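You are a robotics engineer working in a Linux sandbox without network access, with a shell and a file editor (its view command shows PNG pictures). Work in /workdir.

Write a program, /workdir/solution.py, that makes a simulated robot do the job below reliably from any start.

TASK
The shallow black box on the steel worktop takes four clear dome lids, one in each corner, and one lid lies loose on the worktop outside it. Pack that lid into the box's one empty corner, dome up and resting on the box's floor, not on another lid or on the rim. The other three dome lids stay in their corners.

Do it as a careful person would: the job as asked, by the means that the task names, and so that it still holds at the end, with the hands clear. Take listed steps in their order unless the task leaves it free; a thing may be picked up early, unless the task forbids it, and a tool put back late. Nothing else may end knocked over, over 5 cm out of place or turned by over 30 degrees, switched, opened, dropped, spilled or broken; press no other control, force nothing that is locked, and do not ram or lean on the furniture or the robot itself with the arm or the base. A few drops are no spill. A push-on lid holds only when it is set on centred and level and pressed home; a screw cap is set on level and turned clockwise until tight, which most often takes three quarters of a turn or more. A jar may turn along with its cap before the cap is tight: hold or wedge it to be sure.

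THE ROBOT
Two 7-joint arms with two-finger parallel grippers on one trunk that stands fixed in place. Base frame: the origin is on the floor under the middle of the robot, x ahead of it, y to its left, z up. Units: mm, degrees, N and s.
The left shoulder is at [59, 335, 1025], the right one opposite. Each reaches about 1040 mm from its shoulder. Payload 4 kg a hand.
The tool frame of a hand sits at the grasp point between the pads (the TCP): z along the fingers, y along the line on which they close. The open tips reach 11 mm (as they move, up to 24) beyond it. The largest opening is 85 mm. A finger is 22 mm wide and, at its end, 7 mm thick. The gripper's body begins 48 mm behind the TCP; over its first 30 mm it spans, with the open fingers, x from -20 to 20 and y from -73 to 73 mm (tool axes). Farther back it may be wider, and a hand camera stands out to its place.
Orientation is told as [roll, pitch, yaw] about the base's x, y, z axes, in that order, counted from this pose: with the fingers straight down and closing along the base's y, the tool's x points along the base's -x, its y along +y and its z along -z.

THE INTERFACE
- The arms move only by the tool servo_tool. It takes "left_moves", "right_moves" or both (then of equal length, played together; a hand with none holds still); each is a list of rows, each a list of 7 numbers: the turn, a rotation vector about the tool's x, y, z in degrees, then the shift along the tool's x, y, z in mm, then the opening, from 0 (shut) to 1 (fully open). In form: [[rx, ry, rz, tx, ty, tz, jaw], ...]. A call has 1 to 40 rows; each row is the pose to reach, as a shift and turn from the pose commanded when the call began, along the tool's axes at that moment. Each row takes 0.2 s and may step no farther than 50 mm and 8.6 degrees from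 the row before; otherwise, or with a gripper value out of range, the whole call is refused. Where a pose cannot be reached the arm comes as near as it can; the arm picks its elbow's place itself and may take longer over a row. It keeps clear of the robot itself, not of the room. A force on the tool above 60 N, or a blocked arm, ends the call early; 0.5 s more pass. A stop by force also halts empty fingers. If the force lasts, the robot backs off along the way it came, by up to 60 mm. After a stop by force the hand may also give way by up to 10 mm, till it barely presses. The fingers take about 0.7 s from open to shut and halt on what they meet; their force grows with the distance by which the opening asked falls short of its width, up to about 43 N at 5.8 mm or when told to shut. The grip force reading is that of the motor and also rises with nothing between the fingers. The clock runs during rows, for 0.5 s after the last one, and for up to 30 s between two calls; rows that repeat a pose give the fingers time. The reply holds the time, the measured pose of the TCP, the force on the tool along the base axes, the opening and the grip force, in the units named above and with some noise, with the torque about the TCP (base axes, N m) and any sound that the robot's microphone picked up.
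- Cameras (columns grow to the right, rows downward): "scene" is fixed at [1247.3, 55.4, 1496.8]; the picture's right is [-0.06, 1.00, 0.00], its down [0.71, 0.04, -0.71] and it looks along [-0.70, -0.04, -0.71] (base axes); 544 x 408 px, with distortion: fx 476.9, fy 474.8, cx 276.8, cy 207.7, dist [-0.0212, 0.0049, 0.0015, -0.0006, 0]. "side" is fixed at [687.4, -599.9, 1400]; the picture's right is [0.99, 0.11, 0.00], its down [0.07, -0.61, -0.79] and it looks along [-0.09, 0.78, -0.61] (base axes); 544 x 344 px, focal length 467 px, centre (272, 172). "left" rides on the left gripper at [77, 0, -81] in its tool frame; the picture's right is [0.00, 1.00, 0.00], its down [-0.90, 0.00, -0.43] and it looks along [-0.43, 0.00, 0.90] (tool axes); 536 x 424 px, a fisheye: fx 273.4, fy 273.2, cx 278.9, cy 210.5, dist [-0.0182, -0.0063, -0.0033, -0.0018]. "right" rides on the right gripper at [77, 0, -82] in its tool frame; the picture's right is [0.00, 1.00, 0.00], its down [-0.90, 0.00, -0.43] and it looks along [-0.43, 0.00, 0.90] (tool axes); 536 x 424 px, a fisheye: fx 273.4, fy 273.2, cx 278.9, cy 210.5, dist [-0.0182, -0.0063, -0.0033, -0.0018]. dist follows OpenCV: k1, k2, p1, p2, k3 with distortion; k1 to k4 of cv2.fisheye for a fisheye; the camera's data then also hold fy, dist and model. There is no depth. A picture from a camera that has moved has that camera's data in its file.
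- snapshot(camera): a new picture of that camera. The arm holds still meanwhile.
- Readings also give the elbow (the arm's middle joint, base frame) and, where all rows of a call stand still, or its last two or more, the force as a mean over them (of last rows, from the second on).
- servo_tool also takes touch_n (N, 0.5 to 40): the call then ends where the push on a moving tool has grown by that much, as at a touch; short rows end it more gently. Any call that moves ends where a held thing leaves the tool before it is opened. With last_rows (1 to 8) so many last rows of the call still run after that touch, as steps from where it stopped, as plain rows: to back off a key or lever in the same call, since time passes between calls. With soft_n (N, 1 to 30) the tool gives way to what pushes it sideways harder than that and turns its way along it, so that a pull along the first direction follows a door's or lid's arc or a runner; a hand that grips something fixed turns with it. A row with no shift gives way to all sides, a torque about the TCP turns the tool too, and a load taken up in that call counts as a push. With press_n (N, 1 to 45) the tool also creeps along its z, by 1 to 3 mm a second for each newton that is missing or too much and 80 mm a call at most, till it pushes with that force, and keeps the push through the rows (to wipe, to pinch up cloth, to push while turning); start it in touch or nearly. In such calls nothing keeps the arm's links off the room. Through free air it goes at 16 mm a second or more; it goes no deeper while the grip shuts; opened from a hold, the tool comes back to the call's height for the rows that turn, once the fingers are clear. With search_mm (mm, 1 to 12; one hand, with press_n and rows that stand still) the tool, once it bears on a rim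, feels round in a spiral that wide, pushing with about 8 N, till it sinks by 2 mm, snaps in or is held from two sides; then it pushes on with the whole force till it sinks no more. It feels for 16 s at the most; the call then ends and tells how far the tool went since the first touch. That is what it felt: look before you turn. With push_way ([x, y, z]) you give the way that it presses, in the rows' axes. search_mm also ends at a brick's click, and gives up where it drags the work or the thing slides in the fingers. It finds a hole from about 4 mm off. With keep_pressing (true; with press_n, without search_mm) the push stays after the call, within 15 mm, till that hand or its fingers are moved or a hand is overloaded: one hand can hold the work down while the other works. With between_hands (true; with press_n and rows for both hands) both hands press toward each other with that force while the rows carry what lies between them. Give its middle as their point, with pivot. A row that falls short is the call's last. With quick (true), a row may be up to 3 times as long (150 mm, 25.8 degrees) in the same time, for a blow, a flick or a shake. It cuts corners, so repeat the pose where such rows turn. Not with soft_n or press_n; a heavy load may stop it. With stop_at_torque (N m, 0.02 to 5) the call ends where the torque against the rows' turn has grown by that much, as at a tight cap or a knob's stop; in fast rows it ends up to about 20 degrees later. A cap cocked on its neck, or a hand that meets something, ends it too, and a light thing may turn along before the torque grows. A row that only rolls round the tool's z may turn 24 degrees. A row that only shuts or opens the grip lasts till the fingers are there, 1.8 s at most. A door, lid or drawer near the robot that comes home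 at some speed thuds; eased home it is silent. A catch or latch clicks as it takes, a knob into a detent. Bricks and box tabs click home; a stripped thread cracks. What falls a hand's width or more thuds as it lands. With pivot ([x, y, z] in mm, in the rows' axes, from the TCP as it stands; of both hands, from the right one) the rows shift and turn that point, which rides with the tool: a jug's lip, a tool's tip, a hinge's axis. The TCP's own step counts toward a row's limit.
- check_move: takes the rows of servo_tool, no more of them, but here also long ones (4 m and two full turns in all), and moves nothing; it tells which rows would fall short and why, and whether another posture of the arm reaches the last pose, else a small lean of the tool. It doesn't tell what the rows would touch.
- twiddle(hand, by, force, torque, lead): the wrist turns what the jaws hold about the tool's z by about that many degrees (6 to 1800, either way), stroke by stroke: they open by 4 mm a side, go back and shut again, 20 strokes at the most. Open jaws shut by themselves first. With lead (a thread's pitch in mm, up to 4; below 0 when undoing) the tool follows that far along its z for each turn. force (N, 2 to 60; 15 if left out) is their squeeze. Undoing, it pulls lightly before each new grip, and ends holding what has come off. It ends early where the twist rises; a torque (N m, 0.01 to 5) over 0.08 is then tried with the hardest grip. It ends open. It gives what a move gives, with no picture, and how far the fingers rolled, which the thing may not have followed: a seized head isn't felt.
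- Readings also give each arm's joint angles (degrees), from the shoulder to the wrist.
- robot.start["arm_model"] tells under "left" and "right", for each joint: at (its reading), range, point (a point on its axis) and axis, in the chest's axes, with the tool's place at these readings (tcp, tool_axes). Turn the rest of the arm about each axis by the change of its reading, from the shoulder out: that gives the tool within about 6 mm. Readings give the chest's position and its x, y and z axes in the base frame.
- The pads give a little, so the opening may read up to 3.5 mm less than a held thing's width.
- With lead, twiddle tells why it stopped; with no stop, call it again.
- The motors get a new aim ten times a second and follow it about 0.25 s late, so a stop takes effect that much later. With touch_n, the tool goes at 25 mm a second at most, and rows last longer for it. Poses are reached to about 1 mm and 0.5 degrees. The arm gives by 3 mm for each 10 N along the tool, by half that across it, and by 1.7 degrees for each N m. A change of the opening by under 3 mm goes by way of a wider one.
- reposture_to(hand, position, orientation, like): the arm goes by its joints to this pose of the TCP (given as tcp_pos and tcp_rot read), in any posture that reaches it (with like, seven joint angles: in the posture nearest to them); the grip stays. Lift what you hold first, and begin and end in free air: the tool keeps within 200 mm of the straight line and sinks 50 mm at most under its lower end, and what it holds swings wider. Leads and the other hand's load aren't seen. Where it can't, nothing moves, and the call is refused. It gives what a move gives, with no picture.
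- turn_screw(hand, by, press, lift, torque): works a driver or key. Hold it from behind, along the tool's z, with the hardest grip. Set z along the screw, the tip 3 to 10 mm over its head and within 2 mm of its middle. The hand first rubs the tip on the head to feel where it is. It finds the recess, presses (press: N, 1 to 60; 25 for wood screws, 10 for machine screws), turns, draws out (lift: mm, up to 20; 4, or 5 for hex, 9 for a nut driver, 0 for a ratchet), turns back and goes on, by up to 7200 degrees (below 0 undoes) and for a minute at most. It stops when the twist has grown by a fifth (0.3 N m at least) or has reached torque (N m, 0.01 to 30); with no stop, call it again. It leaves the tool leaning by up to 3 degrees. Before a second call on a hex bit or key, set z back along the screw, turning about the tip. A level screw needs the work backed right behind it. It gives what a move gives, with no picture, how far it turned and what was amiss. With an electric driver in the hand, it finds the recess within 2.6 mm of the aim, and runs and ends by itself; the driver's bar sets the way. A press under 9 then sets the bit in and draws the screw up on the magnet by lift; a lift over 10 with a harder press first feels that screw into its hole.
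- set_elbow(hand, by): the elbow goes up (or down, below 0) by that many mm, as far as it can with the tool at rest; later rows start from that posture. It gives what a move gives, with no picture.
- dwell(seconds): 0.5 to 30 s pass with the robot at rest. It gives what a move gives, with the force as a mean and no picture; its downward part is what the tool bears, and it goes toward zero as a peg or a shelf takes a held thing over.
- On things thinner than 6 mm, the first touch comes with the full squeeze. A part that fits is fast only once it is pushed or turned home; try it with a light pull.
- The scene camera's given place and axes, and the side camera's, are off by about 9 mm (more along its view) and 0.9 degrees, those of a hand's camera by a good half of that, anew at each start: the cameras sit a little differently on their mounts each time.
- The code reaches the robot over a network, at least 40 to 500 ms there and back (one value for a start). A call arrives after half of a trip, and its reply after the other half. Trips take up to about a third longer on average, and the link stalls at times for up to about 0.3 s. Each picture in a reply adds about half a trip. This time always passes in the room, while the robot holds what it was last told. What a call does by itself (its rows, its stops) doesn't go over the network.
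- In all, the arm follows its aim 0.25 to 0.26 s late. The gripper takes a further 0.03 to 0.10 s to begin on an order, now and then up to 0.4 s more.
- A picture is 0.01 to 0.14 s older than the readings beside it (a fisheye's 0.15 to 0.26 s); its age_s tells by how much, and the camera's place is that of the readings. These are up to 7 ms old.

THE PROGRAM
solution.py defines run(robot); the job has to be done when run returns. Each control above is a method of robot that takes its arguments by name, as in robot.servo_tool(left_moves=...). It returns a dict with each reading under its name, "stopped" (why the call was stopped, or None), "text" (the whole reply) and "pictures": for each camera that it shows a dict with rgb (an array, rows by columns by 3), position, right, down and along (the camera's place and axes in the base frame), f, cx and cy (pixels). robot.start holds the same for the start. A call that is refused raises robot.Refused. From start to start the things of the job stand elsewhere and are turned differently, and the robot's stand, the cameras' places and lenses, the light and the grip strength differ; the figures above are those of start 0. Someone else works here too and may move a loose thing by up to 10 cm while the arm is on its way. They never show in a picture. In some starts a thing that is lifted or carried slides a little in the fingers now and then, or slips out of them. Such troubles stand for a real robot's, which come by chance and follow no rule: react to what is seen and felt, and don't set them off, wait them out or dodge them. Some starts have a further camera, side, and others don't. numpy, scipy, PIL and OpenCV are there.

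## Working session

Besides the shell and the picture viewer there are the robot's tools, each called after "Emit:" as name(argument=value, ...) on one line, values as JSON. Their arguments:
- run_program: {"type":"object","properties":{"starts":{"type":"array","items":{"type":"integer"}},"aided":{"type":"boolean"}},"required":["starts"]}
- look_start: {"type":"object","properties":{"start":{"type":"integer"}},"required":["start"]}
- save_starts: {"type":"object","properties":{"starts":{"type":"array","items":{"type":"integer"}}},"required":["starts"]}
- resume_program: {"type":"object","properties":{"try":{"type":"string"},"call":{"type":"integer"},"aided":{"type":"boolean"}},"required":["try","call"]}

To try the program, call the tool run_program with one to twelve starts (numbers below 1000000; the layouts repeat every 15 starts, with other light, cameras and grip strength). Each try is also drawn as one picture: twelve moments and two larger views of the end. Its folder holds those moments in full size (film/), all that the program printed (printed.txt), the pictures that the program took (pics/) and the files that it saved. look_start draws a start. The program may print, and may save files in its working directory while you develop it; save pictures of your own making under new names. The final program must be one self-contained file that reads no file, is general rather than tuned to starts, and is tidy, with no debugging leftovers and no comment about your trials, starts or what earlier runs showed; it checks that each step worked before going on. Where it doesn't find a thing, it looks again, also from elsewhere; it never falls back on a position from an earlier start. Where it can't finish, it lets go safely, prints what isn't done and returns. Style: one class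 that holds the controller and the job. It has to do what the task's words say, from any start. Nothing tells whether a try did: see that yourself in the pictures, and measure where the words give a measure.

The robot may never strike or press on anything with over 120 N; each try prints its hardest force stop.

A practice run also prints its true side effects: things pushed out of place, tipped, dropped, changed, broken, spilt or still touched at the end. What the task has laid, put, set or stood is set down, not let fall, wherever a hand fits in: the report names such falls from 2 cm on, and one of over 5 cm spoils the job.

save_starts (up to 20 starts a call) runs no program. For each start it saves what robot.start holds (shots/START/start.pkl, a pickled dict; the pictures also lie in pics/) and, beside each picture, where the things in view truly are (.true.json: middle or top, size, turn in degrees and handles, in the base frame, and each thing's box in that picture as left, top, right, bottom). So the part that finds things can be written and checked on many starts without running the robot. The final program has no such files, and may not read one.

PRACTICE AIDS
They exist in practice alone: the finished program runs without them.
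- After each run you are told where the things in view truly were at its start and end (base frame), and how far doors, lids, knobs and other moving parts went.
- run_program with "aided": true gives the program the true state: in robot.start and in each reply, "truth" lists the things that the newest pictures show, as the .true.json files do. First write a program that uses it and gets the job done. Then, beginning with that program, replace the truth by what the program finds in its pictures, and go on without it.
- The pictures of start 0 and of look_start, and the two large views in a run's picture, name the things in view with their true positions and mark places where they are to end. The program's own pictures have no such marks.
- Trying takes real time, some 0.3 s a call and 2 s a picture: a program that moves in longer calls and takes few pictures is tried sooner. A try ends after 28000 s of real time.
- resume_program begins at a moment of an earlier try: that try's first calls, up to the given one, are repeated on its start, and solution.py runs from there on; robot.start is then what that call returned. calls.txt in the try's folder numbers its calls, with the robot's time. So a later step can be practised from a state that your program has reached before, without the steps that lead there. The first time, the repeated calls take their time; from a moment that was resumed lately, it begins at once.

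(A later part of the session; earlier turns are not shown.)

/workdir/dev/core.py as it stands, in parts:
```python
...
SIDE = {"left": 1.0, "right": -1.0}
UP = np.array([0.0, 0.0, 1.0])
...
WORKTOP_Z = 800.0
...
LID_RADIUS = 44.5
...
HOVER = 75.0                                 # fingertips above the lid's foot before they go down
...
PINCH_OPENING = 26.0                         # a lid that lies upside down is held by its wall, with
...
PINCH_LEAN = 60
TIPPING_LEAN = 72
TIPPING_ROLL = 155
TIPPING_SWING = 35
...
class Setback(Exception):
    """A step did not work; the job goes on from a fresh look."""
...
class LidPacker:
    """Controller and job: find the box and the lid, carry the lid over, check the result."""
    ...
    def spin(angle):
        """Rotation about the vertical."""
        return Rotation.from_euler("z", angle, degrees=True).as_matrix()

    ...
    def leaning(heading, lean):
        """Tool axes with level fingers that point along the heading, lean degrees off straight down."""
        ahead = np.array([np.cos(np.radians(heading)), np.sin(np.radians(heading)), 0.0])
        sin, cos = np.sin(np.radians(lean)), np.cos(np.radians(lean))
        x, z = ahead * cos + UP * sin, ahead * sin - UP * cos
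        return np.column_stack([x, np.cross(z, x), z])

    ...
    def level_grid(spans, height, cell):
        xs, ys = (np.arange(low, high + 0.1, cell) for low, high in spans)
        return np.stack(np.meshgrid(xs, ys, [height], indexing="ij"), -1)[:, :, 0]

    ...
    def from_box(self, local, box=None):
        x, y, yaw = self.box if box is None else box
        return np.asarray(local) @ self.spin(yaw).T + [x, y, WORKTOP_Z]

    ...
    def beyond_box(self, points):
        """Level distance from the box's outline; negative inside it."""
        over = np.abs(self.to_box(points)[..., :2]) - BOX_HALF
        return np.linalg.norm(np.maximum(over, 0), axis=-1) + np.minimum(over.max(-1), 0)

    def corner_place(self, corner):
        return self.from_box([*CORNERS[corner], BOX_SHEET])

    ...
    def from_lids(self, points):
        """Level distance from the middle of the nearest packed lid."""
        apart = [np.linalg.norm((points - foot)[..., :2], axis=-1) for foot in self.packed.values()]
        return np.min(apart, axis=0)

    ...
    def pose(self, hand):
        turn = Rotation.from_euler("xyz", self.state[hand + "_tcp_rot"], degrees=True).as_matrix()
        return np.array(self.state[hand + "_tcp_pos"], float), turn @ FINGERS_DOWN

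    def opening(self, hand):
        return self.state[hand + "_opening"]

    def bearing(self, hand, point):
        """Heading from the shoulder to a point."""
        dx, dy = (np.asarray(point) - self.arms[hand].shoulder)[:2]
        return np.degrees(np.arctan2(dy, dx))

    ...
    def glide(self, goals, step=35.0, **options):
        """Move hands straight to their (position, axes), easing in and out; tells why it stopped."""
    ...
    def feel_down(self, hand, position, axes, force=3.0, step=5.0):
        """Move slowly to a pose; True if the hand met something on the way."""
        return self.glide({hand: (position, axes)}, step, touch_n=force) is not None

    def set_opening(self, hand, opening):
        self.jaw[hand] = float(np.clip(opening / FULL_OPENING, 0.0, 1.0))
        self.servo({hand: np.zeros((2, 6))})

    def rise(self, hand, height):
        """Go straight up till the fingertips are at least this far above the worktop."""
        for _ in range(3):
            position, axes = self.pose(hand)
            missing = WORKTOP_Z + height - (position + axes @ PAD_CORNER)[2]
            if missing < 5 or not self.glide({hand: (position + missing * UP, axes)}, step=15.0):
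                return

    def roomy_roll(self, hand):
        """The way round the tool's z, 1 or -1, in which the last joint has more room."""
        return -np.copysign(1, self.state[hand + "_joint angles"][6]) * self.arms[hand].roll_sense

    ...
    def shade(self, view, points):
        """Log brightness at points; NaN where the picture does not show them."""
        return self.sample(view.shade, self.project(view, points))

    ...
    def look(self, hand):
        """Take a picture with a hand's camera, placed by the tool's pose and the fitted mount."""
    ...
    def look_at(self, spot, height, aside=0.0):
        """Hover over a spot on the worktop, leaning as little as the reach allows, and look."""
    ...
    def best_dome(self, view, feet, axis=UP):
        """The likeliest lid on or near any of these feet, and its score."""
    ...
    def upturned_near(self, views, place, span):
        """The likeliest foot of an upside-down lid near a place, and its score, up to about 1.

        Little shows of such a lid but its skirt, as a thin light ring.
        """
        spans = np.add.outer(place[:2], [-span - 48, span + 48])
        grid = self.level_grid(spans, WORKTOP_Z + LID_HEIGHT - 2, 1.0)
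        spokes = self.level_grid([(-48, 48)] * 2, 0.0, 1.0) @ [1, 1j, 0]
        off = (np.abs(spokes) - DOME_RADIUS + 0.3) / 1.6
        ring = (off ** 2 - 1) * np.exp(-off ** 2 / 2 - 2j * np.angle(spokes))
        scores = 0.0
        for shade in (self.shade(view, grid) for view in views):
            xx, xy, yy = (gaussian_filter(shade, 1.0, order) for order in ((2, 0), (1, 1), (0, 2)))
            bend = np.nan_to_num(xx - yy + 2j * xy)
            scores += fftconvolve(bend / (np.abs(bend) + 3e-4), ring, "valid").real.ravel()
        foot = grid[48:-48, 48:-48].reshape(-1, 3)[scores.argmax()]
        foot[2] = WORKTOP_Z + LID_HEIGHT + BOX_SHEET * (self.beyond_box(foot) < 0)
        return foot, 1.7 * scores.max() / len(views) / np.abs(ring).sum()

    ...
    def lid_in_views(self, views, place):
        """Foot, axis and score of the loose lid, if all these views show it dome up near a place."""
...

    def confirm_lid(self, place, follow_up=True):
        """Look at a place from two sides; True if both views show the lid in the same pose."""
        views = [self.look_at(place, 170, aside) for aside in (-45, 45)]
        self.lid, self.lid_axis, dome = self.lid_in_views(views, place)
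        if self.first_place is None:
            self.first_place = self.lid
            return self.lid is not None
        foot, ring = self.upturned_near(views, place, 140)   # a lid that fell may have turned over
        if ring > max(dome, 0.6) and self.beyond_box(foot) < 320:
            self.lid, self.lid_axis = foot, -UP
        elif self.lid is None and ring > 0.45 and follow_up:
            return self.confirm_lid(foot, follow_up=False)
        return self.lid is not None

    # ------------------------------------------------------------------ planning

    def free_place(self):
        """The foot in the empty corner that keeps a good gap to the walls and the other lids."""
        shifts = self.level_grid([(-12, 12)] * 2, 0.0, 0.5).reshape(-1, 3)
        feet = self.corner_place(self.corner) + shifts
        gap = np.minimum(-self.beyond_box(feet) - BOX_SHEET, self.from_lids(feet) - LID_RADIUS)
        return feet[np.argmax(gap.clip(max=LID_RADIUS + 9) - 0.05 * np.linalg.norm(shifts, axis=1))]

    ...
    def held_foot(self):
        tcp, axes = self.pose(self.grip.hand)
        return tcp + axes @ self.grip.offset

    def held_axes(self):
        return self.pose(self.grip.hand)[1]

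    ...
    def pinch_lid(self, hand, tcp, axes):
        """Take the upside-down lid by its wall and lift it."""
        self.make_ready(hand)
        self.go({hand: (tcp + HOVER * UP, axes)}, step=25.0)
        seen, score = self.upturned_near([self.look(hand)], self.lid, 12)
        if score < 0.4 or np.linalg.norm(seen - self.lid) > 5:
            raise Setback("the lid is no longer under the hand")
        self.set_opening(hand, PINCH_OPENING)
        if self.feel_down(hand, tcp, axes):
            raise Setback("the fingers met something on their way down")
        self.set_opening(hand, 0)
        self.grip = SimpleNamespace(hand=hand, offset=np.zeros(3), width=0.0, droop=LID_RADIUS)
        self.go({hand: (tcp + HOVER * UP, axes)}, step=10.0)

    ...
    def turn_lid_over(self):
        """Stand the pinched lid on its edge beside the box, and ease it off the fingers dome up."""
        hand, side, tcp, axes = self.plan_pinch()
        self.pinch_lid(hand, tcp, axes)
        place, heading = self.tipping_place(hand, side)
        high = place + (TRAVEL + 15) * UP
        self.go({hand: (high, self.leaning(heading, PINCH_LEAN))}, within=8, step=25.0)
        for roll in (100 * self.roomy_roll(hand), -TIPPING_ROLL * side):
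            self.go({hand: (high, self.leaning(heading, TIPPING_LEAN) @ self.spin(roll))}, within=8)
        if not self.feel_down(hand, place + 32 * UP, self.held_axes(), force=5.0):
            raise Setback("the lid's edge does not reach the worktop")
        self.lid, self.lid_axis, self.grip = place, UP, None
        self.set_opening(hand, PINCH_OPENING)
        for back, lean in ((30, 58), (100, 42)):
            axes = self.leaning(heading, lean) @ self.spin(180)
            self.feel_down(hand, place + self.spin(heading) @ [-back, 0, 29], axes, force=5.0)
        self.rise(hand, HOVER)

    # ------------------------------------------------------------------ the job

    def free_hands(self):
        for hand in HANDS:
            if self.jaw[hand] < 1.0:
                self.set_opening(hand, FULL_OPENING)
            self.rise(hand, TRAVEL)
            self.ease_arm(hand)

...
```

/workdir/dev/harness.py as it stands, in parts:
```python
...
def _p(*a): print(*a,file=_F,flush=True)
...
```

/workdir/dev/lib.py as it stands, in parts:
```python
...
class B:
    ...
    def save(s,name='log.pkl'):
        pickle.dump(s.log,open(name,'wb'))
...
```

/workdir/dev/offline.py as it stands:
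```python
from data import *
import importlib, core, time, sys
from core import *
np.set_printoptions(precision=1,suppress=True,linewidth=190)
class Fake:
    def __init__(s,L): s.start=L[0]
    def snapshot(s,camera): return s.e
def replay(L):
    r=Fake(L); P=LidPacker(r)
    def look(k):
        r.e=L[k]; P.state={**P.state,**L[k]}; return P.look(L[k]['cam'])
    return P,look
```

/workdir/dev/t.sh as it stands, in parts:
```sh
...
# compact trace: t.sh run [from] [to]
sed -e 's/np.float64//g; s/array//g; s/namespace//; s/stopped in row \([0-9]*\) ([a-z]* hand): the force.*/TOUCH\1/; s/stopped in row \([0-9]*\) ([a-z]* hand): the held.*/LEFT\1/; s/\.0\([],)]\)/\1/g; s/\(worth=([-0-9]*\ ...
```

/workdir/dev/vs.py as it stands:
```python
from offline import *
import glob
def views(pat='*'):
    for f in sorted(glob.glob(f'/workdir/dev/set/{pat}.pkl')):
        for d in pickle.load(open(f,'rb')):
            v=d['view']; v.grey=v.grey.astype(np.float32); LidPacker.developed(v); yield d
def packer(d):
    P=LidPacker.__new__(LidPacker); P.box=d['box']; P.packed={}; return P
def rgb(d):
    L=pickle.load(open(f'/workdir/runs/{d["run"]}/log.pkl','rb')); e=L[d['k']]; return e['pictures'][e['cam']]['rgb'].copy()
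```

```bash
cd /workdir/dev && python3 - <<'E'
s=open('core.py').read()
s=s.replace("TIPPING_LEAN = 72\nTIPPING_ROLL = 155","TIPPING_LEAN = 70\nTIPPING_ROLL = 147")
s=s.replace('''        self.set_opening(hand, PINCH_OPENING)
        for back, lean in ((30, 58), (100, 42)):
            axes = self.leaning(heading, lean) @ self.spin(180)
            self.feel_down(hand, place + self.spin(heading) @ [-back, 0, 29], axes, force=5.0)
''','''        for opening, back, lean in ((self.opening(hand) + 5, 25, 52), (PINCH_OPENING, 100, 42)):
            self.set_opening(hand, opening)
            axes = self.leaning(heading, lean) @ self.spin(180)
            self.feel_down(hand, place + self.spin(heading) @ [-back, 0, 29], axes, force=8.0)
''')
s=s.replace("if ring > max(dome, 0.6) and self.beyond_box(foot) < 320:","if ring > max(dome, 0.6):")
open('core.py','w').write(s)
E
cat > x_loop.py <<'E'

# ---- staged flips, several in a run; prints how each turn-over went
_deliver=LidPacker.deliver; _N=[0]
def _d(self):
    _N[0]+=1
    if _N[0]>3: return _deliver(self)
    g=self.grip; h=g.hand; foot=self.held_foot(); p,a=self.pose(h); self.grip=None
    p=p+[0,0,0]; p[2]=WORKTOP_Z+115
    self.glide({h:(p,a)},15.0); p[0]=max(p[0],815)
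    b=self.leaning(self.bearing(h,p)-25*SIDE[h],80)
    self.glide({h:(p,b)}); sense=self.roomy_roll(h)
    for r in (90,175): self.glide({h:(p,b@self.spin(r*sense))})
    c=b@self.spin(175*sense)
    self.glide({h:(p-38*UP,c)},touch_n=3)
    self.set_opening(h,85); self.glide({h:(p+60*UP,c)})
    self.lid=np.append(p[:2],WORKTOP_Z); self.setbacks=0; _p('STAGED')
LidPacker.deliver=_d
_tlo=LidPacker.turn_lid_over; _servo=LidPacker.servo; _R=[]
def _s(self,rows,**o):
    r=_servo(self,rows,**o)
    for h in rows:
        if self.pose(h)[1][2,0]>-0.5: continue
        T=self.robot.r.snapshot(camera='scene')['truth']
        T=[t for t in T if t['name']=='dome lid' and self.from_lids(np.array(t['centre']))>4] or [t for t in self.robot.r.snapshot(camera=h)['truth'] if t['name']=='dome lid' and self.from_lids(np.array(t['centre']))>4]
        _R.append(f"{h[0]}z{self.pose(h)[0][2]-800:.0f}{'T' if r else ''} o{self.opening(h):.0f} "+(f"{T[0]['tilt']}d/{T[0]['foot_top_z'][0]-800:.0f}" if T else '?'))
    return r
def _t(self):
    LidPacker.servo=_s; _R.clear()
    try: _tlo(self)
    finally: LidPacker.servo=_servo; _p('TURN',' | '.join(_R))
LidPacker.turn_lid_over=_t
E
cd .. && cat dev/core.py dev/harness.py dev/x_loop.py > solution.py && python3 -c "import solution"
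```

```text
(no output)
```

Emit:
run_program(starts=[199,198,202,203], aided=true)

```text
start 199: the program ran to its end; ended at 550 s after 244 calls; force stops 0; side effects: none; picture: runs/036_start199/film.png
truly, at the start (base frame, mm): dome lid middle [777.0, -207.0, 822.0], turned 65.0 degrees; lid caddy middle [792.0, 77.0, 818.0], turned 6.0 degrees; dome lid middle [732.0, 120.0, 825.0], turned 6.0 degrees
truly, at the end (base frame, mm): dome lid middle [914.0, -103.0, 822.0], turned -177.0 degrees; lid caddy middle [792.0, 77.0, 818.0], turned 6.0 degrees; dome lid middle [732.0, 120.0, 825.0], turned 6.0 degrees
truly, parts that move: kettle switch turns from 0 (shut) to 14 (open) degrees: 0 at the start, 0 to 0 on the way, 0 at the end; kettle lid turns from 0 (shut) to 82 (open) degrees: -0 at the start, -0 to -0 on the way, -0 at the end
Setback: the lid lay upside down and had to be turned over
Setback: the lid lay upside down and had to be turned over
Setback: the loose lid was not found
Setback: the loose lid was not found
Setback: the loose lid was not found
Setback: the loose lid was not found
Setback: the loose lid was not found
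Setback: the loose lid was not found
Not done: the box does not hold a lid in each corner.

start 198: the program ran to its end; ended at 563 s after 214 calls; force stops 0; side effects: none; picture: runs/036_start198/film.png
truly, at the start (base frame, mm): dome lid middle [766.0, -25.0, 822.0], turned -31.0 degrees; lid caddy middle [808.0, 373.0, 818.0], turned 120.0 degrees; dome lid middle [737.0, 395.0, 825.0], turned 120.0 degrees; dome lid middle [793.0, 300.0, 825.0], turned 120.0 degrees; dome lid middle [824.0, 446.0, 825.0], turned 120.0 degrees; coffee cup middle [811.0, -537.0, 834.0], turned -178.0 degrees
truly, at the end (base frame, mm): dome lid middle [879.0, 349.0, 825.0], turned 111.0 degrees; lid caddy middle [808.0, 373.0, 818.0], turned 120.0 degrees; dome lid middle [737.0, 395.0, 825.0], turned 120.0 degrees; dome lid middle [793.0, 300.0, 825.0], turned 120.0 degrees; dome lid middle [824.0, 446.0, 825.0], turned 120.0 degrees; coffee cup middle [811.0, -537.0, 834.0], turned -178.0 degrees
truly, parts that move: kettle switch turns from 0 (shut) to 14 (open) degrees: 0 at the start, 0 to 0 on the way, 0 at the end; kettle lid turns from 0 (shut) to 82 (open) degrees: -0 at the start, -0 to -0 on the way, -0 at the end
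Setback: the lid lay upside down and had to be turned over
Setback: the lid lay upside down and had to be turned over
Setback: the lid lay upside down and had to be turned over
Done: a lid stands in each corner of the box.

start 202: the program ran to its end; ended at 495 s after 223 calls; force stops 0; side effects: none; picture: runs/036_start202/film.png
truly, at the start (base frame, mm): dome lid middle [797.0, -180.0, 822.0], turned -99.0 degrees; lid caddy middle [866.0, 116.0, 818.0], turned 95.0 degrees; dome lid middle [811.0, 166.0, 825.0], turned 95.0 degrees; dome lid middle [821.0, 57.0, 825.0], turned 95.0 degrees
truly, at the end (base frame, mm): dome lid middle [900.0, -54.0, 822.0], turned -91.0 degrees; lid caddy middle [866.0, 116.0, 818.0], turned 95.0 degrees
truly, parts that move: kettle switch turns from 0 (shut) to 14 (open) degrees: 0 at the start, 0 to 0 on the way, 0 at the end; kettle lid turns from 0 (shut) to 82 (open) degrees: -0 at the start, -0 to -0 on the way, -0 at the end
Setback: the lid lay upside down and had to be turned over
Setback: the loose lid was not found
Setback: the loose lid was not found
Setback: the loose lid was not found
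Setback: the loose lid was not found
Setback: the loose lid was not found
Setback: the loose lid was not found
Not done: the box does not hold a lid in each corner.

start 203: the program ran to its end; ended at 678 s after 328 calls; force stops 0; side effects: none; picture: runs/036_start203/film.png
truly, at the start (base frame, mm): dome lid middle [801.0, -279.0, 822.0], turned 141.0 degrees; lid caddy middle [823.0, -28.0, 818.0], turned 7.0 degrees; dome lid middle [762.0, 15.0, 825.0], turned 7.0 degrees
truly, at the end (base frame, mm): dome lid middle [865.0, -249.0, 822.0], turned 29.0 degrees; lid caddy middle [823.0, -28.0, 818.0], turned 7.0 degrees; coffee cup middle [811.0, -587.0, 834.0], turned -178.0 degrees
truly, parts that move: kettle switch turns from 0 (shut) to 14 (open) degrees: 0 at the start, 0 to 0 on the way, 0 at the end; kettle lid turns from 0 (shut) to 82 (open) degrees: -0 at the start, -0 to -0 on the way, -0 at the end
Setback: the lid lay upside down and had to be turned over
Setback: the lid slipped out of the fingers
Setback: the lid lay upside down and had to be turned over
Setback: the loose lid was not found
Setback: the loose lid was not found
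Setback: the loose lid was not found
Setback: the loose lid was not found
Setback: the loose lid was not found
Setback: the loose lid was not found
Setback: the loose lid was not found
Not done: the box does not hold a lid in each corner.
```

```bash
cd /workdir && grep -h "^TURN\|SETBACK" runs/036_*/trace.txt | grep -v "lay upside" | cut -c1-200
```

```text
TURN rz126 o6 54d/59 | rz50T o6 53d/-14 | rz51 o11 51d/-13 | rz28 o11 51d/-13 | rz28 o26 47d/-12 | rz30 o26 0d/0 | rz75 o26 0d/0
TURN rz125 o2 49d/75 | rz46T o2 49d/-3 | rz46 o7 44d/-12 | rz28 o7 28d/-8 | rz28 o26 29d/-8 | rz28 o26 0d/0 | rz76 o26 0d/0
TURN rz126 o3 54d/57 | rz53T o3 53d/-15 | rz53 o8 49d/-13 | rz30 o8 31d/-9 | rz30 o26 32d/-9 | rz28 o26 0d/0 | rz76 o26 0d/0
TURN rz125 o6 54d/59 | rz51T o6 53d/-14 | rz51 o11 50d/-13 | rz29 o11 47d/-10 | rz28 o26 47d/-12 | rz30 o26 0d/0 | rz75 o26 0d/0
TURN rz126 o7 57d/55 | rz54T o6 53d/-7 | rz54 o11 167d/-11 | rz30 o11 180d/0 | rz28 o26 180d/0 | rz29 o26 180d/0 | rz76 o26 180d/0
work_round SETBACK the loose lid was not found
work_round SETBACK the loose lid was not found
work_round SETBACK the loose lid was not found
work_round SETBACK the loose lid was not found
work_round SETBACK the loose lid was not found
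work_round SETBACK the loose lid was not found
TURN rz125 o6 55d/56 | rz53T o6 54d/-15 | rz53 o11 60d/-15 | rz28 o11 180d/0 | rz29 o26 180d/0 | rz29 o26 180d/0 | rz76 o26 180d/0
work_round SETBACK the loose lid was not found
work_round SETBACK the loose lid was not found
work_round SETBACK the loose lid was not found
work_round SETBACK the loose lid was not found
work_round SETBACK the loose lid was not found
work_round SETBACK the loose lid was not found
TURN rz126 o5 54d/58 | rz52T o5 53d/-14 | rz52 o10 48d/-14 | rz28 o10 41d/-11 | rz28 o26 41d/-11 | rz29 o26 0d/0 | rz75 o26 0d/0
turn_lid_over SETBACK the lid slipped out of the fingers
TURN 
work_round SETBACK the lid slipped out of the fingers
TURN rz124 o4 54d/55 | rz52T o4 53d/-15 | rz52 o10 52d/-14 | rz30 o10 39d/-11 | rz30 o26 39d/-11 | rz29 o26 0d/0 | rz75 o26 0d/0
work_round SETBACK the loose lid was not found
work_round SETBACK the loose lid was not found
work_round SETBACK the loose lid was not found
work_round SETBACK the loose lid was not found
work_round SETBACK the loose lid was not found
work_round SETBACK the loose lid was not found
work_round SETBACK the loose lid was not found
```

```bash
cd /workdir && for r in 199 202 203; do echo == $r; awk '/SETBACK the loose/{exit} {print}' runs/036_start$r/trace.txt | sed 's/np.float64//g;s/array//g' | awk '/^TURN|^STAGED/{buf=""} {buf=buf"\n"$0} END{print buf}' | grep "upturned_near\|confirm_lid\|STAGED\|TURN\|snap" | cut -c1-110 | head -14; done
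```

```text
== 199
TURN rz126 o7 57d/55 | rz54T o6 53d/-7 | rz54 o11 167d/-11 | rz30 o11 180d/0 | rz28 o26 180d/0 | rz29 o26 180d
  #112 snap left pic24 [([914.0, -103.0, 822.0], 180, 800.0)]
  #115 snap right pic25 [([914.0, -103.0, 822.0], 180, 800.0)]
  #117 snap right pic26 [([914.0, -103.0, 822.0], 180, 800.0)]
upturned_near (([ 913.6, -102.4,  844. ]), (0.3238907912913789))
confirm_lid (None, ([  0.,   0., 100.]))
  #119 snap left pic27 [([914.0, -103.0, 822.0], 180, 800.0)]
  #120 snap right pic28 [([914.0, -103.0, 822.0], 180, 800.0)]
  #122 snap left pic29 [([914.0, -103.0, 822.0], 180, 800.0)]
  #123 snap right pic30 [([914.0, -103.0, 822.0], 180, 800.0)]
  #125 snap left pic31 [([914.0, -103.0, 822.0], 180, 800.0)]
  #126 snap right pic32 [([914.0, -103.0, 822.0], 180, 800.0)]
  #128 snap left pic33 [([914.0, -103.0, 822.0], 180, 800.0)]
  #129 snap right pic34 [([914.0, -103.0, 822.0], 180, 800.0)]
== 202
TURN rz125 o6 55d/56 | rz53T o6 54d/-15 | rz53 o11 60d/-15 | rz28 o11 180d/0 | rz29 o26 180d/0 | rz29 o26 180d
  #58 snap left pic12 [([900.0, -54.0, 822.0], 180, 800.0)]
  #61 snap right pic13 [([900.0, -54.0, 822.0], 180, 800.0)]
  #63 snap right pic14 [([900.0, -54.0, 822.0], 180, 800.0)]
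upturned_near (([814.8,  41.2, 847. ]), (0.30354300899166375))
confirm_lid (None, ([  0.,   0., 100.]))
  #65 snap left pic15 [([900.0, -54.0, 822.0], 180, 800.0)]
  #66 snap right pic16 [([900.0, -54.0, 822.0], 180, 800.0)]
  #68 snap left pic17 [([900.0, -54.0, 822.0], 180, 800.0)]
  #69 snap right pic18 [([900.0, -54.0, 822.0], 180, 800.0)]
  #71 snap left pic19 [([900.0, -54.0, 822.0], 180, 800.0)]
  #72 snap right pic20 [([900.0, -54.0, 822.0], 180, 800.0)]
  #75 snap right pic21 [([900.0, -54.0, 822.0], 180, 800.0)]
  #77 snap right pic22 [([900.0, -54.0, 822.0], 180, 800.0)]
== 203
STAGED
  #149 snap right pic35 [([865.0, -249.0, 822.0], 180, 800.0)]
  #151 snap right pic36 [([865.0, -249.0, 822.0], 180, 800.0)]
  #153 snap right pic37 [([865.0, -249.0, 822.0], 180, 800.0)]
upturned_near (([ 864.3, -247.7,  844. ]), (0.4759227958439603))
  #155 snap right pic38 [([865.0, -249.0, 822.0], 180, 800.0)]
  #157 snap right pic39 [([865.0, -249.0, 822.0], 180, 800.0)]
upturned_near (([ 864.3, -248.7,  844. ]), (0.3683870693283742))
confirm_lid (None, ([  0.,   0., 100.]))
confirm_lid (None, ([  0.,   0., 100.]))
  #159 snap left pic40 [([865.0, -249.0, 822.0], 180, 800.0)]
  #160 snap right pic41 [([865.0, -249.0, 822.0], 180, 800.0)]
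  #162 snap left pic42 [([865.0, -249.0, 822.0], 180, 800.0)]
  #163 snap right pic43 [([865.0, -249.0, 822.0], 180, 800.0)]
```

```bash
cd /workdir && python3 - <<'E'
import pickle,numpy as np
from PIL import Image
def im(run,k):
    L=pickle.load(open(f'runs/{run}/log.pkl','rb')); e=L[k]; r=e['pictures'][e['cam']]['rgb'].astype(float)
    return np.clip(r*170/np.percentile(r,80),0,255).astype('uint8')
A=[im('036_start199',25),im('036_start202',13),im('036_start203',36),im('036_start203',38)]
Image.fromarray(np.vstack([np.hstack(A[:2]),np.hstack(A[2:])])).save('dev/v.png')
E
```

```text
(no output)
```

View /workdir/dev/v.png

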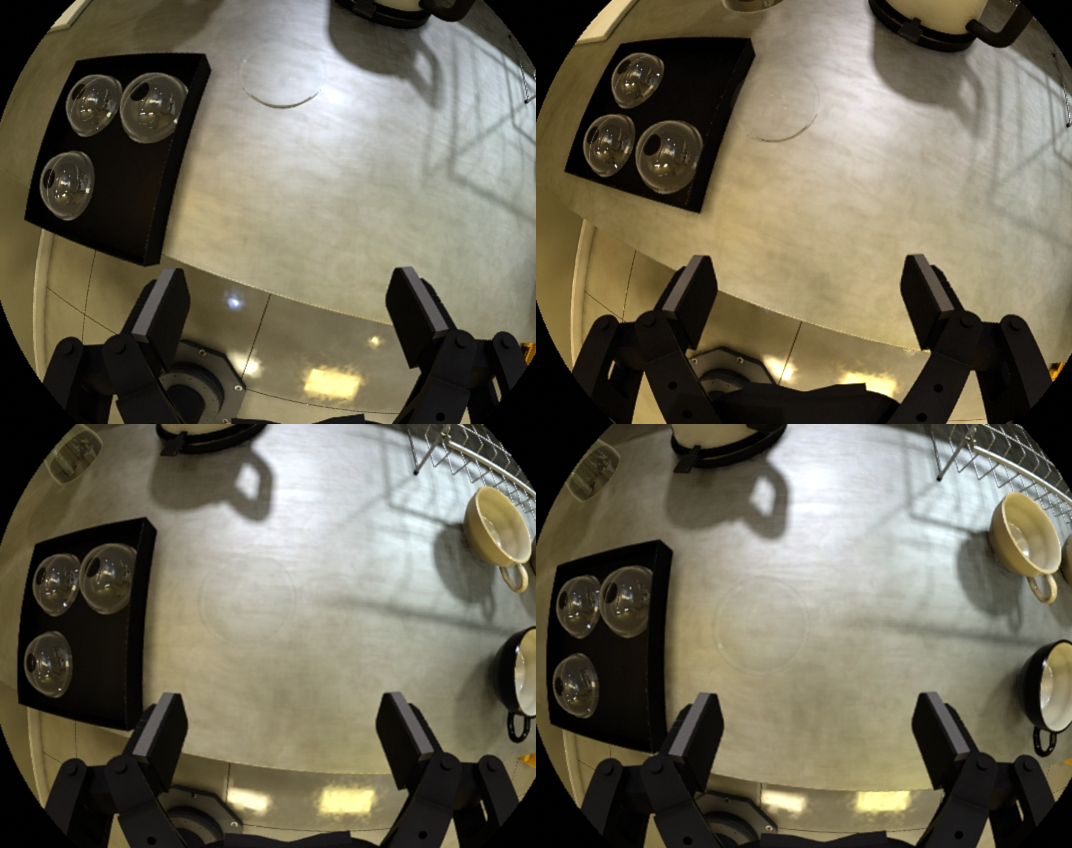

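```bash
cd /workdir/dev && python3 - <<'E'
s=open('core.py').read()
a=s.index("    def confirm_lid(self"); b=s.index("    # ------------------------------------------------------------------ planning")
s=s[:a]+'''    def confirm_ring(self, foot):
        """True if two more views, from farther aside, show a faint ring in the same place."""
        views = [self.look_at(foot, 140, aside) for aside in (-90, 90)]
        seen, score = self.upturned_near(views, foot, 80)
        return score > 0.25 and np.linalg.norm(seen - foot) < 4

    def confirm_lid(self, place):
        """Look at a place from two sides; True if both views show the lid in the same pose."""
        views = [self.look_at(place, 170, aside) for aside in (-45, 45)]
        self.lid, self.lid_axis, dome = self.lid_in_views(views, place)
        if self.first_place is None:
            self.first_place = self.lid
        else:                                # a lid that has fallen may have turned over
            foot, ring = self.upturned_near(views, place, 140)
            if ring > max(dome, 0.6) or self.lid is None and self.confirm_ring(foot):
                self.lid, self.lid_axis = foot, -UP
        return self.lid is not None

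'''+s[b:]
s=s.replace('''        foot = grid[48:-48, 48:-48].reshape(-1, 3)[scores.argmax()]
''','''        feet = grid[48:-48, 48:-48].reshape(-1, 3)
        scores[(self.from_lids(feet) < 70) | (np.abs(self.beyond_box(feet)) < 30)] = 0.0
        foot = feet[scores.argmax()]
''')
s=s.replace('''        seen, score = self.upturned_near([self.look(hand)], self.lid, 12)
        if score < 0.4 or np.linalg.norm(seen - self.lid) > 5:
            raise Setback("the lid is no longer under the hand")
''','')
a=s.index("        if not self.feel_down(hand, place + 32"); b=s.index("    # ------------------------------------------------------------------ the job")
s=s[:a]+'''        if not self.feel_down(hand, place + 32 * UP, self.held_axes(), force=5.0):
            raise Setback("the lid's edge does not reach the worktop")
        ahead = self.spin(heading)[:, 0]
        self.lid, self.lid_axis, self.grip = place + 30 * ahead, UP, None
        axes = self.leaning(heading, 54) @ self.spin(-165 * side)
        self.feel_down(hand, place - 10 * ahead + 31 * UP, axes, force=20.0)
        self.set_opening(hand, PINCH_OPENING)
        axes = self.leaning(heading, 42) @ self.spin(180)
        self.feel_down(hand, place - 100 * ahead + 29 * UP, axes, force=8.0)
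        self.rise(hand, HOVER)

'''+s[b:]
open('core.py','w').write(s)
E
cd .. && cat dev/core.py dev/harness.py dev/x_loop.py > solution.py && python3 -c "import solution"
```

```text
(no output)
```

Emit:
run_program(starts=[199,202,203], aided=true)

```text
start 199: the program ran to its end; ended at 553 s after 235 calls; force stops 0; side effects: none; picture: runs/037_start199/film.png
truly, at the start (base frame, mm): dome lid middle [777.0, -207.0, 822.0], turned 65.0 degrees; lid caddy middle [792.0, 77.0, 818.0], turned 6.0 degrees; dome lid middle [732.0, 120.0, 825.0], turned 6.0 degrees
truly, at the end (base frame, mm): dome lid middle [852.0, -57.0, 824.0], turned -150.0 degrees; lid caddy middle [792.0, 77.0, 818.0], turned 6.0 degrees; dome lid middle [732.0, 120.0, 825.0], turned 6.0 degrees
truly, parts that move: kettle switch turns from 0 (shut) to 14 (open) degrees: 0 at the start, 0 to 0 on the way, 0 at the end; kettle lid turns from 0 (shut) to 82 (open) degrees: -0 at the start, -0 to -0 on the way, -0 at the end
Setback: the lid lay upside down and had to be turned over
Setback: the loose lid was not found
Setback: the loose lid was not found
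Setback: the loose lid was not found
Setback: the loose lid was not found
Setback: the loose lid was not found
Setback: the loose lid was not found
Not done: the box does not hold a lid in each corner.

start 202: the program ran to its end; ended at 572 s after 266 calls; force stops 0; side effects: none; picture: runs/037_start202/film.png
truly, at the start (base frame, mm): dome lid middle [797.0, -180.0, 822.0], turned -99.0 degrees; lid caddy middle [866.0, 116.0, 818.0], turned 95.0 degrees; dome lid middle [811.0, 166.0, 825.0], turned 95.0 degrees; dome lid middle [821.0, 57.0, 825.0], turned 95.0 degrees
truly, at the end (base frame, mm): dome lid middle [911.0, -56.0, 822.0], turned 149.0 degrees; lid caddy middle [866.0, 116.0, 818.0], turned 95.0 degrees; dome lid middle [811.0, 166.0, 825.0], turned 95.0 degrees
truly, parts that move: kettle switch turns from 0 (shut) to 14 (open) degrees: 0 at the start, 0 to 0 on the way, 0 at the end; kettle lid turns from 0 (shut) to 82 (open) degrees: -0 at the start, -0 to -0 on the way, -0 at the end; second bar cabinet drawer slides from 0 (shut) to 475 (open) mm: 0 at the start, 0 to 0 on the way, 0 at the end
Setback: the lid lay upside down and had to be turned over
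Setback: the loose lid was not found
Setback: the loose lid was not found
Setback: the loose lid was not found
Setback: the loose lid was not found
Setback: the loose lid was not found
Setback: the loose lid was not found
Not done: the box does not hold a lid in each corner.

start 203: the program ran to its end; ended at 491 s after 258 calls; force stops 0; side effects: dome lid was dropped, not set down; picture: runs/037_start203/film.png
truly, at the start (base frame, mm): dome lid middle [801.0, -279.0, 822.0], turned 141.0 degrees; lid caddy middle [823.0, -28.0, 818.0], turned 7.0 degrees; dome lid middle [762.0, 15.0, 825.0], turned 7.0 degrees
truly, at the end (base frame, mm): dome lid middle [1096.0, -367.0, 822.0], turned 75.0 degrees; lid caddy middle [823.0, -28.0, 818.0], turned 7.0 degrees; coffee cup middle [811.0, -587.0, 834.0], turned -178.0 degrees
truly, parts that move: kettle switch turns from 0 (shut) to 14 (open) degrees: 0 at the start, 0 to 0 on the way, 0 at the end; kettle lid turns from 0 (shut) to 82 (open) degrees: -0 at the start, -0 to -0 on the way, -0 at the end; second bar cabinet drawer slides from 0 (shut) to 475 (open) mm: 0 at the start, 0 to 0 on the way, 0 at the end; top bar cabinet drawer slides from 0 (shut) to 475 (open) mm: 0 at the start, 0 to 0 on the way, 0 at the end
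Setback: the loose lid was not found
Setback: the loose lid was not found
Setback: the loose lid was not found
Setback: the loose lid was not found
Setback: the loose lid was not found
Setback: the loose lid was not found
Setback: the loose lid was not found
Not done: the box does not hold a lid in each corner.
```

```bash
cd /workdir && grep -h "^TURN\|SETBACK\|upturned_near" runs/037_*/trace.txt | grep -v "lay upside" | sed 's/np.float64//g;s/array//g' | cut -c1-150 | head -70
```

```text
upturned_near (([ 799. , -206.3,  844. ]), (1.0259252256550941))
TURN rz123 o2 50d/61 | rz46T o2 49d/-14 | rz38 o2 59d/-15 | rz38 o26 166d/-12 | rz25 o26 166d/-12 | rz75 o26 166d/-12
upturned_near (([854.6, -56.2, 844. ]), (0.369096496384922))
upturned_near (([852.6, -60.2, 844. ]), (0.3121320817418113))
upturned_near (([843.4, -59.5, 844. ]), (0.2761006107741654))
upturned_near (([852.4, -60.5, 844. ]), (0.37851662742896514))
work_round SETBACK the loose lid was not found
upturned_near (([842.9, -59.5, 844. ]), (0.2789711398561954))
upturned_near (([852.9, -60.5, 844. ]), (0.3418350557228212))
work_round SETBACK the loose lid was not found
upturned_near (([1119.5, -194.3,  844. ]), (0.2519807055587076))
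upturned_near (([1119.5, -222.3,  844. ]), (0.22454182286312702))
upturned_near (([842.8, -59.6, 844. ]), (0.28694177810499427))
upturned_near (([851.8, -60.6, 844. ]), (0.3371984970988648))
work_round SETBACK the loose lid was not found
upturned_near (([842.6, -59.7, 844. ]), (0.2986827175764))
upturned_near (([852.6, -60.7, 844. ]), (0.36276205447286025))
work_round SETBACK the loose lid was not found
upturned_near (([843.3, -60.4, 844. ]), (0.3112475183964672))
upturned_near (([852.3, -60.4, 844. ]), (0.3497245077400554))
work_round SETBACK the loose lid was not found
upturned_near (([842.5, -60.6, 844. ]), (0.28207737085231244))
upturned_near (([852.5, -60.6, 844. ]), (0.3631832290410118))
work_round SETBACK the loose lid was not found
upturned_near (([ 823. , -187.6,  844. ]), (0.8868088557444811))
TURN rz125 o2 51d/72 | rz51T o2 51d/-1 | rz44 o3 64d/-15 | rz45 o26 180d/0 | rz26T o26 180d/0 | rz77 o26 180d/0
upturned_near (([911.3, -55.6, 844. ]), (0.434225832215271))
upturned_near (([908.3, -51.6, 844. ]), (0.2709298976721434))
upturned_near (([ 830.6, -632.6,  844. ]), (0.2855092012056039))
upturned_near (([ 828.6, -640.6,  844. ]), (0.2560686513537915))
upturned_near (([1005.7,  159.8,  844. ]), (0.23189854160418769))
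upturned_near (([1082.7,   99.8,  844. ]), (0.21448035378429942))
work_round SETBACK the loose lid was not found
upturned_near (([ 826.4, -636.1,  844. ]), (0.28237419575704603))
upturned_near (([ 830.4, -640.1,  844. ]), (0.23786457071852407))
upturned_near (([1003.4,  179.7,  844. ]), (0.23599462858853443))
upturned_near (([1034.4,  228.7,  844. ]), (0.21265948526250608))
work_round SETBACK the loose lid was not found
upturned_near (([ 829.3, -632.3,  844. ]), (0.2910518302830455))
upturned_near (([ 764.3, -690.3,  844. ]), (0.23521394580602123))
upturned_near (([1002.6,  179.7,  844. ]), (0.21678808495727692))
upturned_near (([1028.6,  105.7,  844. ]), (0.19917224165681302))
work_round SETBACK the loose lid was not found
upturned_near (([ 827.1, -635.5,  844. ]), (0.32598218733603124))
upturned_near (([ 765.1, -690.5,  844. ]), (0.23199633266030623))
upturned_near (([894.6,  43.2, 847. ]), (0.21099087230981856))
upturned_near (([880.6, -35.8, 844. ]), (0.19642633429780995))
work_round SETBACK the loose lid was not found
upturned_near (([ 827. , -634.8,  844. ]), (0.30063092261379076))
upturned_near (([ 830. , -639.8,  844. ]), (0.24343905253113826))
upturned_near (([1005.5,  155.5,  844. ]), (0.21676189512727956))
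upturned_near (([1057.5,  176.5,  844. ]), (0.21789704325903508))
work_round SETBACK the loose lid was not found
upturned_near (([ 827.8, -634.5,  844. ]), (0.28334059421154234))
upturned_near (([ 832.8, -633.5,  844. ]), (0.2493733967117742))
upturned_near (([908.5,  84.2, 847. ]), (0.21423625814927813))
upturned_near (([896.5,  74.2, 847. ]), (0.19882268482675508))
work_round SETBACK the loose lid was not found
upturned_near (([ 928.2, -406.9,  844. ]), (0.2577376363358736))
upturned_near (([ 949.2, -336.9,  844. ]), (0.2736329478470276))
upturned_near (([ 831.5, -580.7,  844. ]), (0.3219317030137357))
upturned_near (([ 828.5, -590.7,  844. ]), (0.3947055502974014))
upturned_near (([ 872.2, -164.9,  844. ]), (0.2538965503349784))
upturned_near (([ 913.2, -162.9,  844. ]), (0.21521844970054174))
work_round SETBACK the loose lid was not found
upturned_near (([ 671.9, -111.9,  844. ]), (0.2513999871691739))
upturned_near (([ 739.9, -178.9,  844. ]), (0.21876985145271297))
upturned_near (([ 841.7, -580.9,  844. ]), (0.2598432237953689))
upturned_near (([ 827.7, -590.9,  844. ]), (0.31704906894745044))
upturned_near (([759.9, 111.6, 844. ]), (0.19228207638511882))
```

```bash
cd /workdir/dev && grep -l "pairs.pkl" *.py; cat q22.py | head -32; cat data.py | head -8
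```

```text
q20.py
q21.py
q22.py
q24.py
q25.py
from vs import *
from scipy.signal import fftconvolve
from multiprocessing import Pool
import warnings; warnings.simplefilter('ignore')
def ring_scores(P,view,grid,sig,R,eps):
    shade=P.shade(view,grid)
    xx,xy,yy=(gaussian_filter(shade,sig,o,truncate=3.0+(sig<9)*1) for o in((2,0),(1,1),(0,2)))
    bend=np.nan_to_num(xx-yy+2j*xy); bend/=np.abs(bend)+eps
    sp=P.level_grid([(-45,45)]*2,0,1.0)@[1,1j,0]
    ring=(abs(abs(sp)-R)<1)*np.exp(-2j*np.angle(sp))
    return -fftconvolve(bend,ring/np.abs(ring).sum(),'same').real
VAR=[(1.2,41.3,3e-4),(1.6,41.3,3e-4),(2.0,41.3,3e-4),(1.6,42,3e-4),(1.6,40.6,3e-4),(1.6,41.3,1e-3)]
def one(p):
    P=packer(p)
    for v in p['views']: v.grey=v.grey.astype(np.float32); v.shade=np.log(v.grey+8)
    G=P.level_grid(np.add.outer(p['place'][:2],[-185,185]),842.,1.0)
    s=f"{p['run']:13s} {p['k']:2d} "+('none' if p['flip'] is None else 'FLIP'+('box' if p['flip'][2]>845 else 'top'))
    for var in VAR:
        T=np.mean([ring_scores(P,v,G,*var) for v in p['views']],0).ravel(); C=G.reshape(-1,3); b=T.argmax()
        s+=f" | {T[b]:.2f}"
        if p['flip'] is not None:
            far=np.linalg.norm((C-p['flip'])[:,:2],axis=1)>15
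            s+=f" e{np.linalg.norm((C[b]-p['flip'])[:2]):.0f} bg{T[far].max():.2f}"
    if p['flip'] is None:
        t=min(p['lids'],key=lambda t:np.linalg.norm((t['centre']-C[b])[:2]),default=None)
        s+=f" | at {C[b][:2]} "+(f"lid {np.linalg.norm((t['centre']-C[b])[:2]):.0f} tilt {t['tilt']}" if t else '')
    return s
if __name__=='__main__':
    with Pool(2) as p: R=p.map(one,pickle.load(open('pairs.pkl','rb')))
    print(*[r for r in R if 'FLIP' in r],sep='\n')
    N=[r for r in R if 'none' in r]; print(len(N)); print(*sorted(N,key=lambda r:-float(r.split('|')[2]))[:14],sep='\n')
import pickle,glob,numpy as np,cv2,re
def logs(pat='runs/00[56]_start*/log.pkl'):
    out=[]
    for f in sorted(glob.glob('/workdir/'+pat),key=lambda f:int(re.search(r'start(\d+)',f).group(1))):
        out.append((int(re.search(r'start(\d+)',f).group(1)),pickle.load(open(f,'rb'))))
    return out
def sheet(ims,name,cols=4,scale=1):
    H=max(i.shape[0] for i in ims);W=max(i.shape[1] for i in ims)
```

```bash
cd /workdir/dev && cat > q26.py <<'E'
# view pairs of the staged runs, with the flipped lid's true place
from offline import *
import glob
from multiprocessing import Pool
def one(f):
    name=f.split('/')[-2]; L=pickle.load(open(f,'rb')); P,look=replay(L); out=[]; prev=None; seen=set(); flip=None
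    box=next(np.array([*t['centre'][:2],t['yaw']]) for t in L[0]['truth'] if t['name']=='lid caddy')
    packed={}
    for k in range(1,min(len(L),75)):
        e=L[k]; h=e['cam']; P.jaw[h]=1.0 if e[h+'_opening']>84.5 else .8
        lids=[t for t in e['truth'] if t['name']=='dome lid']
        for t in lids:
            if t['tilt']<3 and t['centre'][2]==825 and len(packed)<3 and all(np.hypot(*(q[:2]-t['centre'][:2]))>30 for q in packed.values()): packed[len(packed)]=np.array([*t['centre'][:2],803.])
        tcp=np.array(e[h+'_tcp_pos'])
        if not(abs(tcp[2]-970)<5 or abs(tcp[2]-940)<5) and k>8: prev=None; continue
        v=look(k); v.grey=v.grey.astype(np.float16); v.shade=v.grain=None
        if prev and prev[0]==k-1 and prev[1]==h and (abs(np.linalg.norm(tcp-prev[2])-90)<8 or abs(np.linalg.norm(tcp-prev[2])-180)<8) and k>8:
            ax=P.pose(h)[1][:,2]*[1,1,0]; place=(tcp+prev[2])/2+ax/np.linalg.norm(ax)*.35*(tcp[2]-800)
            F=[t for t in lids if t['tilt']>170 and np.abs(np.array(t['centre'][:2])-place[:2]).max()<140]
            key=tuple(np.round(place/25))+(len(F),)
            if key not in seen and (F or any(t['centre'][2]==822 for t in lids) or place[1]<-450):
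                seen.add(key); out.append(dict(run=name,k=k,views=[prev[3],v],box=box,packed=packed,place=place,lids=lids,flip=np.array([*F[0]['centre'][:2],F[0]['centre'][2]+22]) if F else None))
            prev=None
        else: prev=(k,h,tcp,v)
    return out
if __name__=='__main__':
    with Pool(2) as p: R=sum(p.map(one,sorted(glob.glob('/workdir/runs/03[3567]_*/log.pkl')),1),[])
    pickle.dump(R,open('pairs2.pkl','wb')); print(len(R),sum(r['flip'] is not None for r in R))
E
cat > q27.py <<'E'
from vs import *
from scipy.signal import fftconvolve
from multiprocessing import Pool
import warnings; warnings.simplefilter('ignore')
sp=LidPacker.level_grid([(-48,48)]*2,0,1.0)@[1,1j,0]
def conv(f,R,w,k):
    off=(abs(sp)-R)/w; ring=(off**2-1)*np.exp(-off**2/2-1j*k*np.angle(sp)); return fftconvolve(f,ring/np.abs(ring).sum(),'valid').real
def band(f,R,w,k):
    ring=(abs(abs(sp)-R)<w)*np.exp(-1j*k*np.angle(sp)); return fftconvolve(f,ring/np.abs(ring).sum(),'valid').real
def stats(P,v,G):
    sh=P.shade(v,G)
    xx,xy,yy=(gaussian_filter(sh,1.0,o) for o in((2,0),(1,1),(0,2))); b0=np.nan_to_num(xx-yy+2j*xy); b=b0/(abs(b0)+3e-4)
    g=np.nan_to_num(gaussian_filter(sh,1.0,(1,0))+1j*gaussian_filter(sh,1.0,(0,1))); g2=(g/(abs(g)+2e-3))**2
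    base=1.7*conv(b,41,1.6,2); q=band(b**2,42,3,4); gr=band(g2,42,3,2)
    b2=b0/(abs(b0)+2e-3); q2=band(b2**2,42,3,4)
    return np.array([base,q,gr,base+q,base+gr,base+q+gr,.5*base+q+gr,base+2*q2,base+2*q])
def one(p):
    P=packer(p); F=[np.array([*t['centre'][:2],803.]) for t in p['lids'] if t['tilt']<3 and t['centre'][2]==825]
    P.packed=p.get('packed') or dict(enumerate(F[:3] or [P.from_box([0,0,3])]))
    for v in p['views']: v.grey=v.grey.astype(np.float32); v.shade=np.log(v.grey+8)
    G=P.level_grid(np.add.outer(np.round(p['place'][:2]),[-188,188]),842.,1.0); C=G[48:-48,48:-48].reshape(-1,3)
    S=np.mean([stats(P,v,G) for v in p['views']],0).reshape(9,-1)
    ok=(P.from_lids(C)>70)&(np.abs(P.beyond_box(C))>30)
    for t in p['lids']:
        if t['tilt']<150: ok&=np.linalg.norm(C[:,:2]-t['centre'][:2],axis=1)>45
    near=np.zeros(len(C),bool)
    if p['flip'] is not None:
        d=np.linalg.norm((C-p['flip'])[:,:2],axis=1); near=d<4; ok&=d>15
    return p['run'],p['k'],(S[:,near].max(1) if near.any() else None),S[:,ok].max(1)
if __name__=='__main__':
    D=pickle.load(open('pairs2.pkl','rb'))+pickle.load(open('pairs.pkl','rb'))
    with Pool(2) as p: R=p.map(one,D)
    np.set_printoptions(precision=2)
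    T=[r for r in R if r[2] is not None]; B=np.array([r[3] for r in R])
    for r in sorted(T,key=lambda r:r[2][0])[:12]: print(r[0],r[1],r[2])
    print(len(T),'bg max',B.max(0),'\nbg 95',np.percentile(B,95,axis=0),'\nbg 50',np.median(B,0))
    A=np.array([r[2] for r in T]); print('missed at bg max',(A<=B.max(0)).sum(0),'not best',sum(r[2]<=r[3] for r in T))
E
time python3 q26.py && time python3 q27.py
```

```text
61 25
037_start202 15 [0.2  0.26 0.23 0.44 0.43 0.67 0.58 0.55 0.7 ]
036_start202 14 [0.29 0.36 0.37 0.61 0.65 0.97 0.83 0.81 0.93]
035_start203 15 [0.34 0.33 0.28 0.63 0.54 0.83 0.68 0.76 0.94]
036_start203 39 [0.39 0.44 0.24 0.8  0.57 0.98 0.79 0.95 1.21]
037_start202 13 [0.42 0.33 0.31 0.75 0.71 1.04 0.82 0.93 1.07]
036_start203 11 [0.45 0.46 0.29 0.91 0.71 1.17 0.95 1.09 1.37]
036_start203 37 [0.46 0.35 0.19 0.8  0.58 0.93 0.7  0.91 1.15]
036_start203 27 [0.61 0.36 0.14 0.94 0.71 1.04 0.73 1.05 1.27]
020_start8 12 [0.67 0.34 0.23 1.   0.88 1.21 0.88 1.12 1.33]
020_start1 16 [0.68 0.3  0.23 0.98 0.89 1.18 0.84 1.08 1.27]
035_start203 34 [0.71 0.44 0.23 1.13 0.93 1.35 0.99 1.29 1.55]
036_start203 23 [0.73 0.44 0.2  1.15 0.88 1.31 0.94 1.29 1.58]
42 bg max [0.68 0.51 0.56 1.11 1.03 1.46 1.12 1.32 1.53] 
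bg 95 [0.3  0.43 0.51 0.64 0.66 1.03 0.94 0.85 0.98] 
bg 50 [0.23 0.14 0.22 0.29 0.36 0.42 0.34 0.34 0.39]
missed at bg max [ 9 26 27 10 14 14 21 12 10] not best [ 1  0 12  0  0  0  0  0  0]
real	0m52.054s
user	1m30.704s
sys	0m6.868s

real	0m45.074s
user	1m19.797s
sys	0m1.775s
```

```bash
cd /workdir/dev && cat > q28.py <<'E'
# dome scores of corners in the views from above: upright lids, flipped lids, empty corners
from offline import *
import glob
from multiprocessing import Pool
import warnings; warnings.simplefilter('ignore')
def one(f):
    name=f.split('/')[-2]; L=pickle.load(open(f,'rb'))
    if 'truth' not in L[0]: return []
    T=open(f.replace('log.pkl','trace.txt')).read().split('\n'); P,look=replay(L); out=[]; done=0; n=0
    ks=[(int(re.search(r'pic(\d+)',T[i-1])[1]),l) for i,l in enumerate(T) if l.startswith('view_box_from_above (True') and 'pic' in T[i-1]]
    for k,l in ks[:5]:
        if k>45: break
        for j in range(done+1,k+1):
            e=L[j]; h=e['cam']
            if h==L[k]['cam'] and (j==k or j<4): P.jaw[h]=1.0 if e[h+'_opening']>84.5 else .8; v=look(j)
        done=k
        P.box=np.array([float(x) for x in re.search(r'\(\[(.*?)\]',l.replace('array',''))[1].split(',')])
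        lids=[t for t in L[k]['truth'] if t['name']=='dome lid']
        for c in range(4):
            foot=P.corner_place(c); feet=P.level_grid(np.add.outer(foot[:2],[-33,33]),foot[2],3.0).reshape(-1,3)
            b,s=P.best_dome(v,feet)
            if P.beyond_box(b)>3.5-LID_RADIUS: continue
            t=min(lids,key=lambda t:np.hypot(*(b[:2]-t['centre'][:2])),default=None)
            d=np.hypot(*(b[:2]-t['centre'][:2])) if t else 999
            out.append((round(s,2),name,k,c,round(d),t['tilt'] if d<50 else None))
    return out
if __name__=='__main__':
    fs=sorted(glob.glob('/workdir/runs/02[0-8]_*/log.pkl')+glob.glob('/workdir/runs/035_*/log.pkl'))
    with Pool(2) as p: R=sum(p.map(one,fs,1),[])
    U=sorted(r for r in R if r[5] is not None and r[5]<5); print(len(U),U[:6],np.percentile([u[0] for u in U],[1,5,50]))
    print(*sorted((r for r in R if r[5] is not None and r[5]>=5),reverse=True)[:10],sep='\n')
    print(sorted((r for r in R if r[5] is None),reverse=True)[:400:25])
E
time python3 q28.py
```

```text
774 [(np.float64(0.69), '020_start11', 10, 2, 2, 0), (np.float64(0.71), '020_start11', 23, 2, 1, 0), (np.float64(0.73), '020_start11', 36, 2, 2, 0), (np.float64(0.73), '020_start13', 17, 2, 1, 0), (np.float64(0.84), '020_start14', 16, 3, 3, 0), (np.float64(0.84), '020_start14', 31, 3, 4, 0)] [0.9 0.9 1. ]
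(np.float64(0.58), '035_start199', 15, 2, 14, 174)
(np.float64(0.49), '035_start202', 8, 2, 17, 180)
(np.float64(0.49), '035_start198', 9, 2, 13, 180)
(np.float64(0.46), '020_start4', 11, 2, 11, 180)
(np.float64(0.44), '028_start195', 45, 2, 11, 180)
(np.float64(0.44), '028_start195', 15, 2, 11, 180)
(np.float64(0.43), '028_start195', 32, 2, 12, 180)
(np.float64(0.43), '028_start195', 10, 2, 11, 180)
(np.float64(0.4), '023_start133', 27, 0, 16, 180)
(np.float64(0.34), '020_start14', 31, 0, 8, 180)
[(np.float64(0.16), '035_start202', 12, 2, 79, None), (np.float64(0.07), '022_start9', 9, 2, 86, None)]
real	1m30.372s
user	2m41.639s
sys	0m8.076s
```

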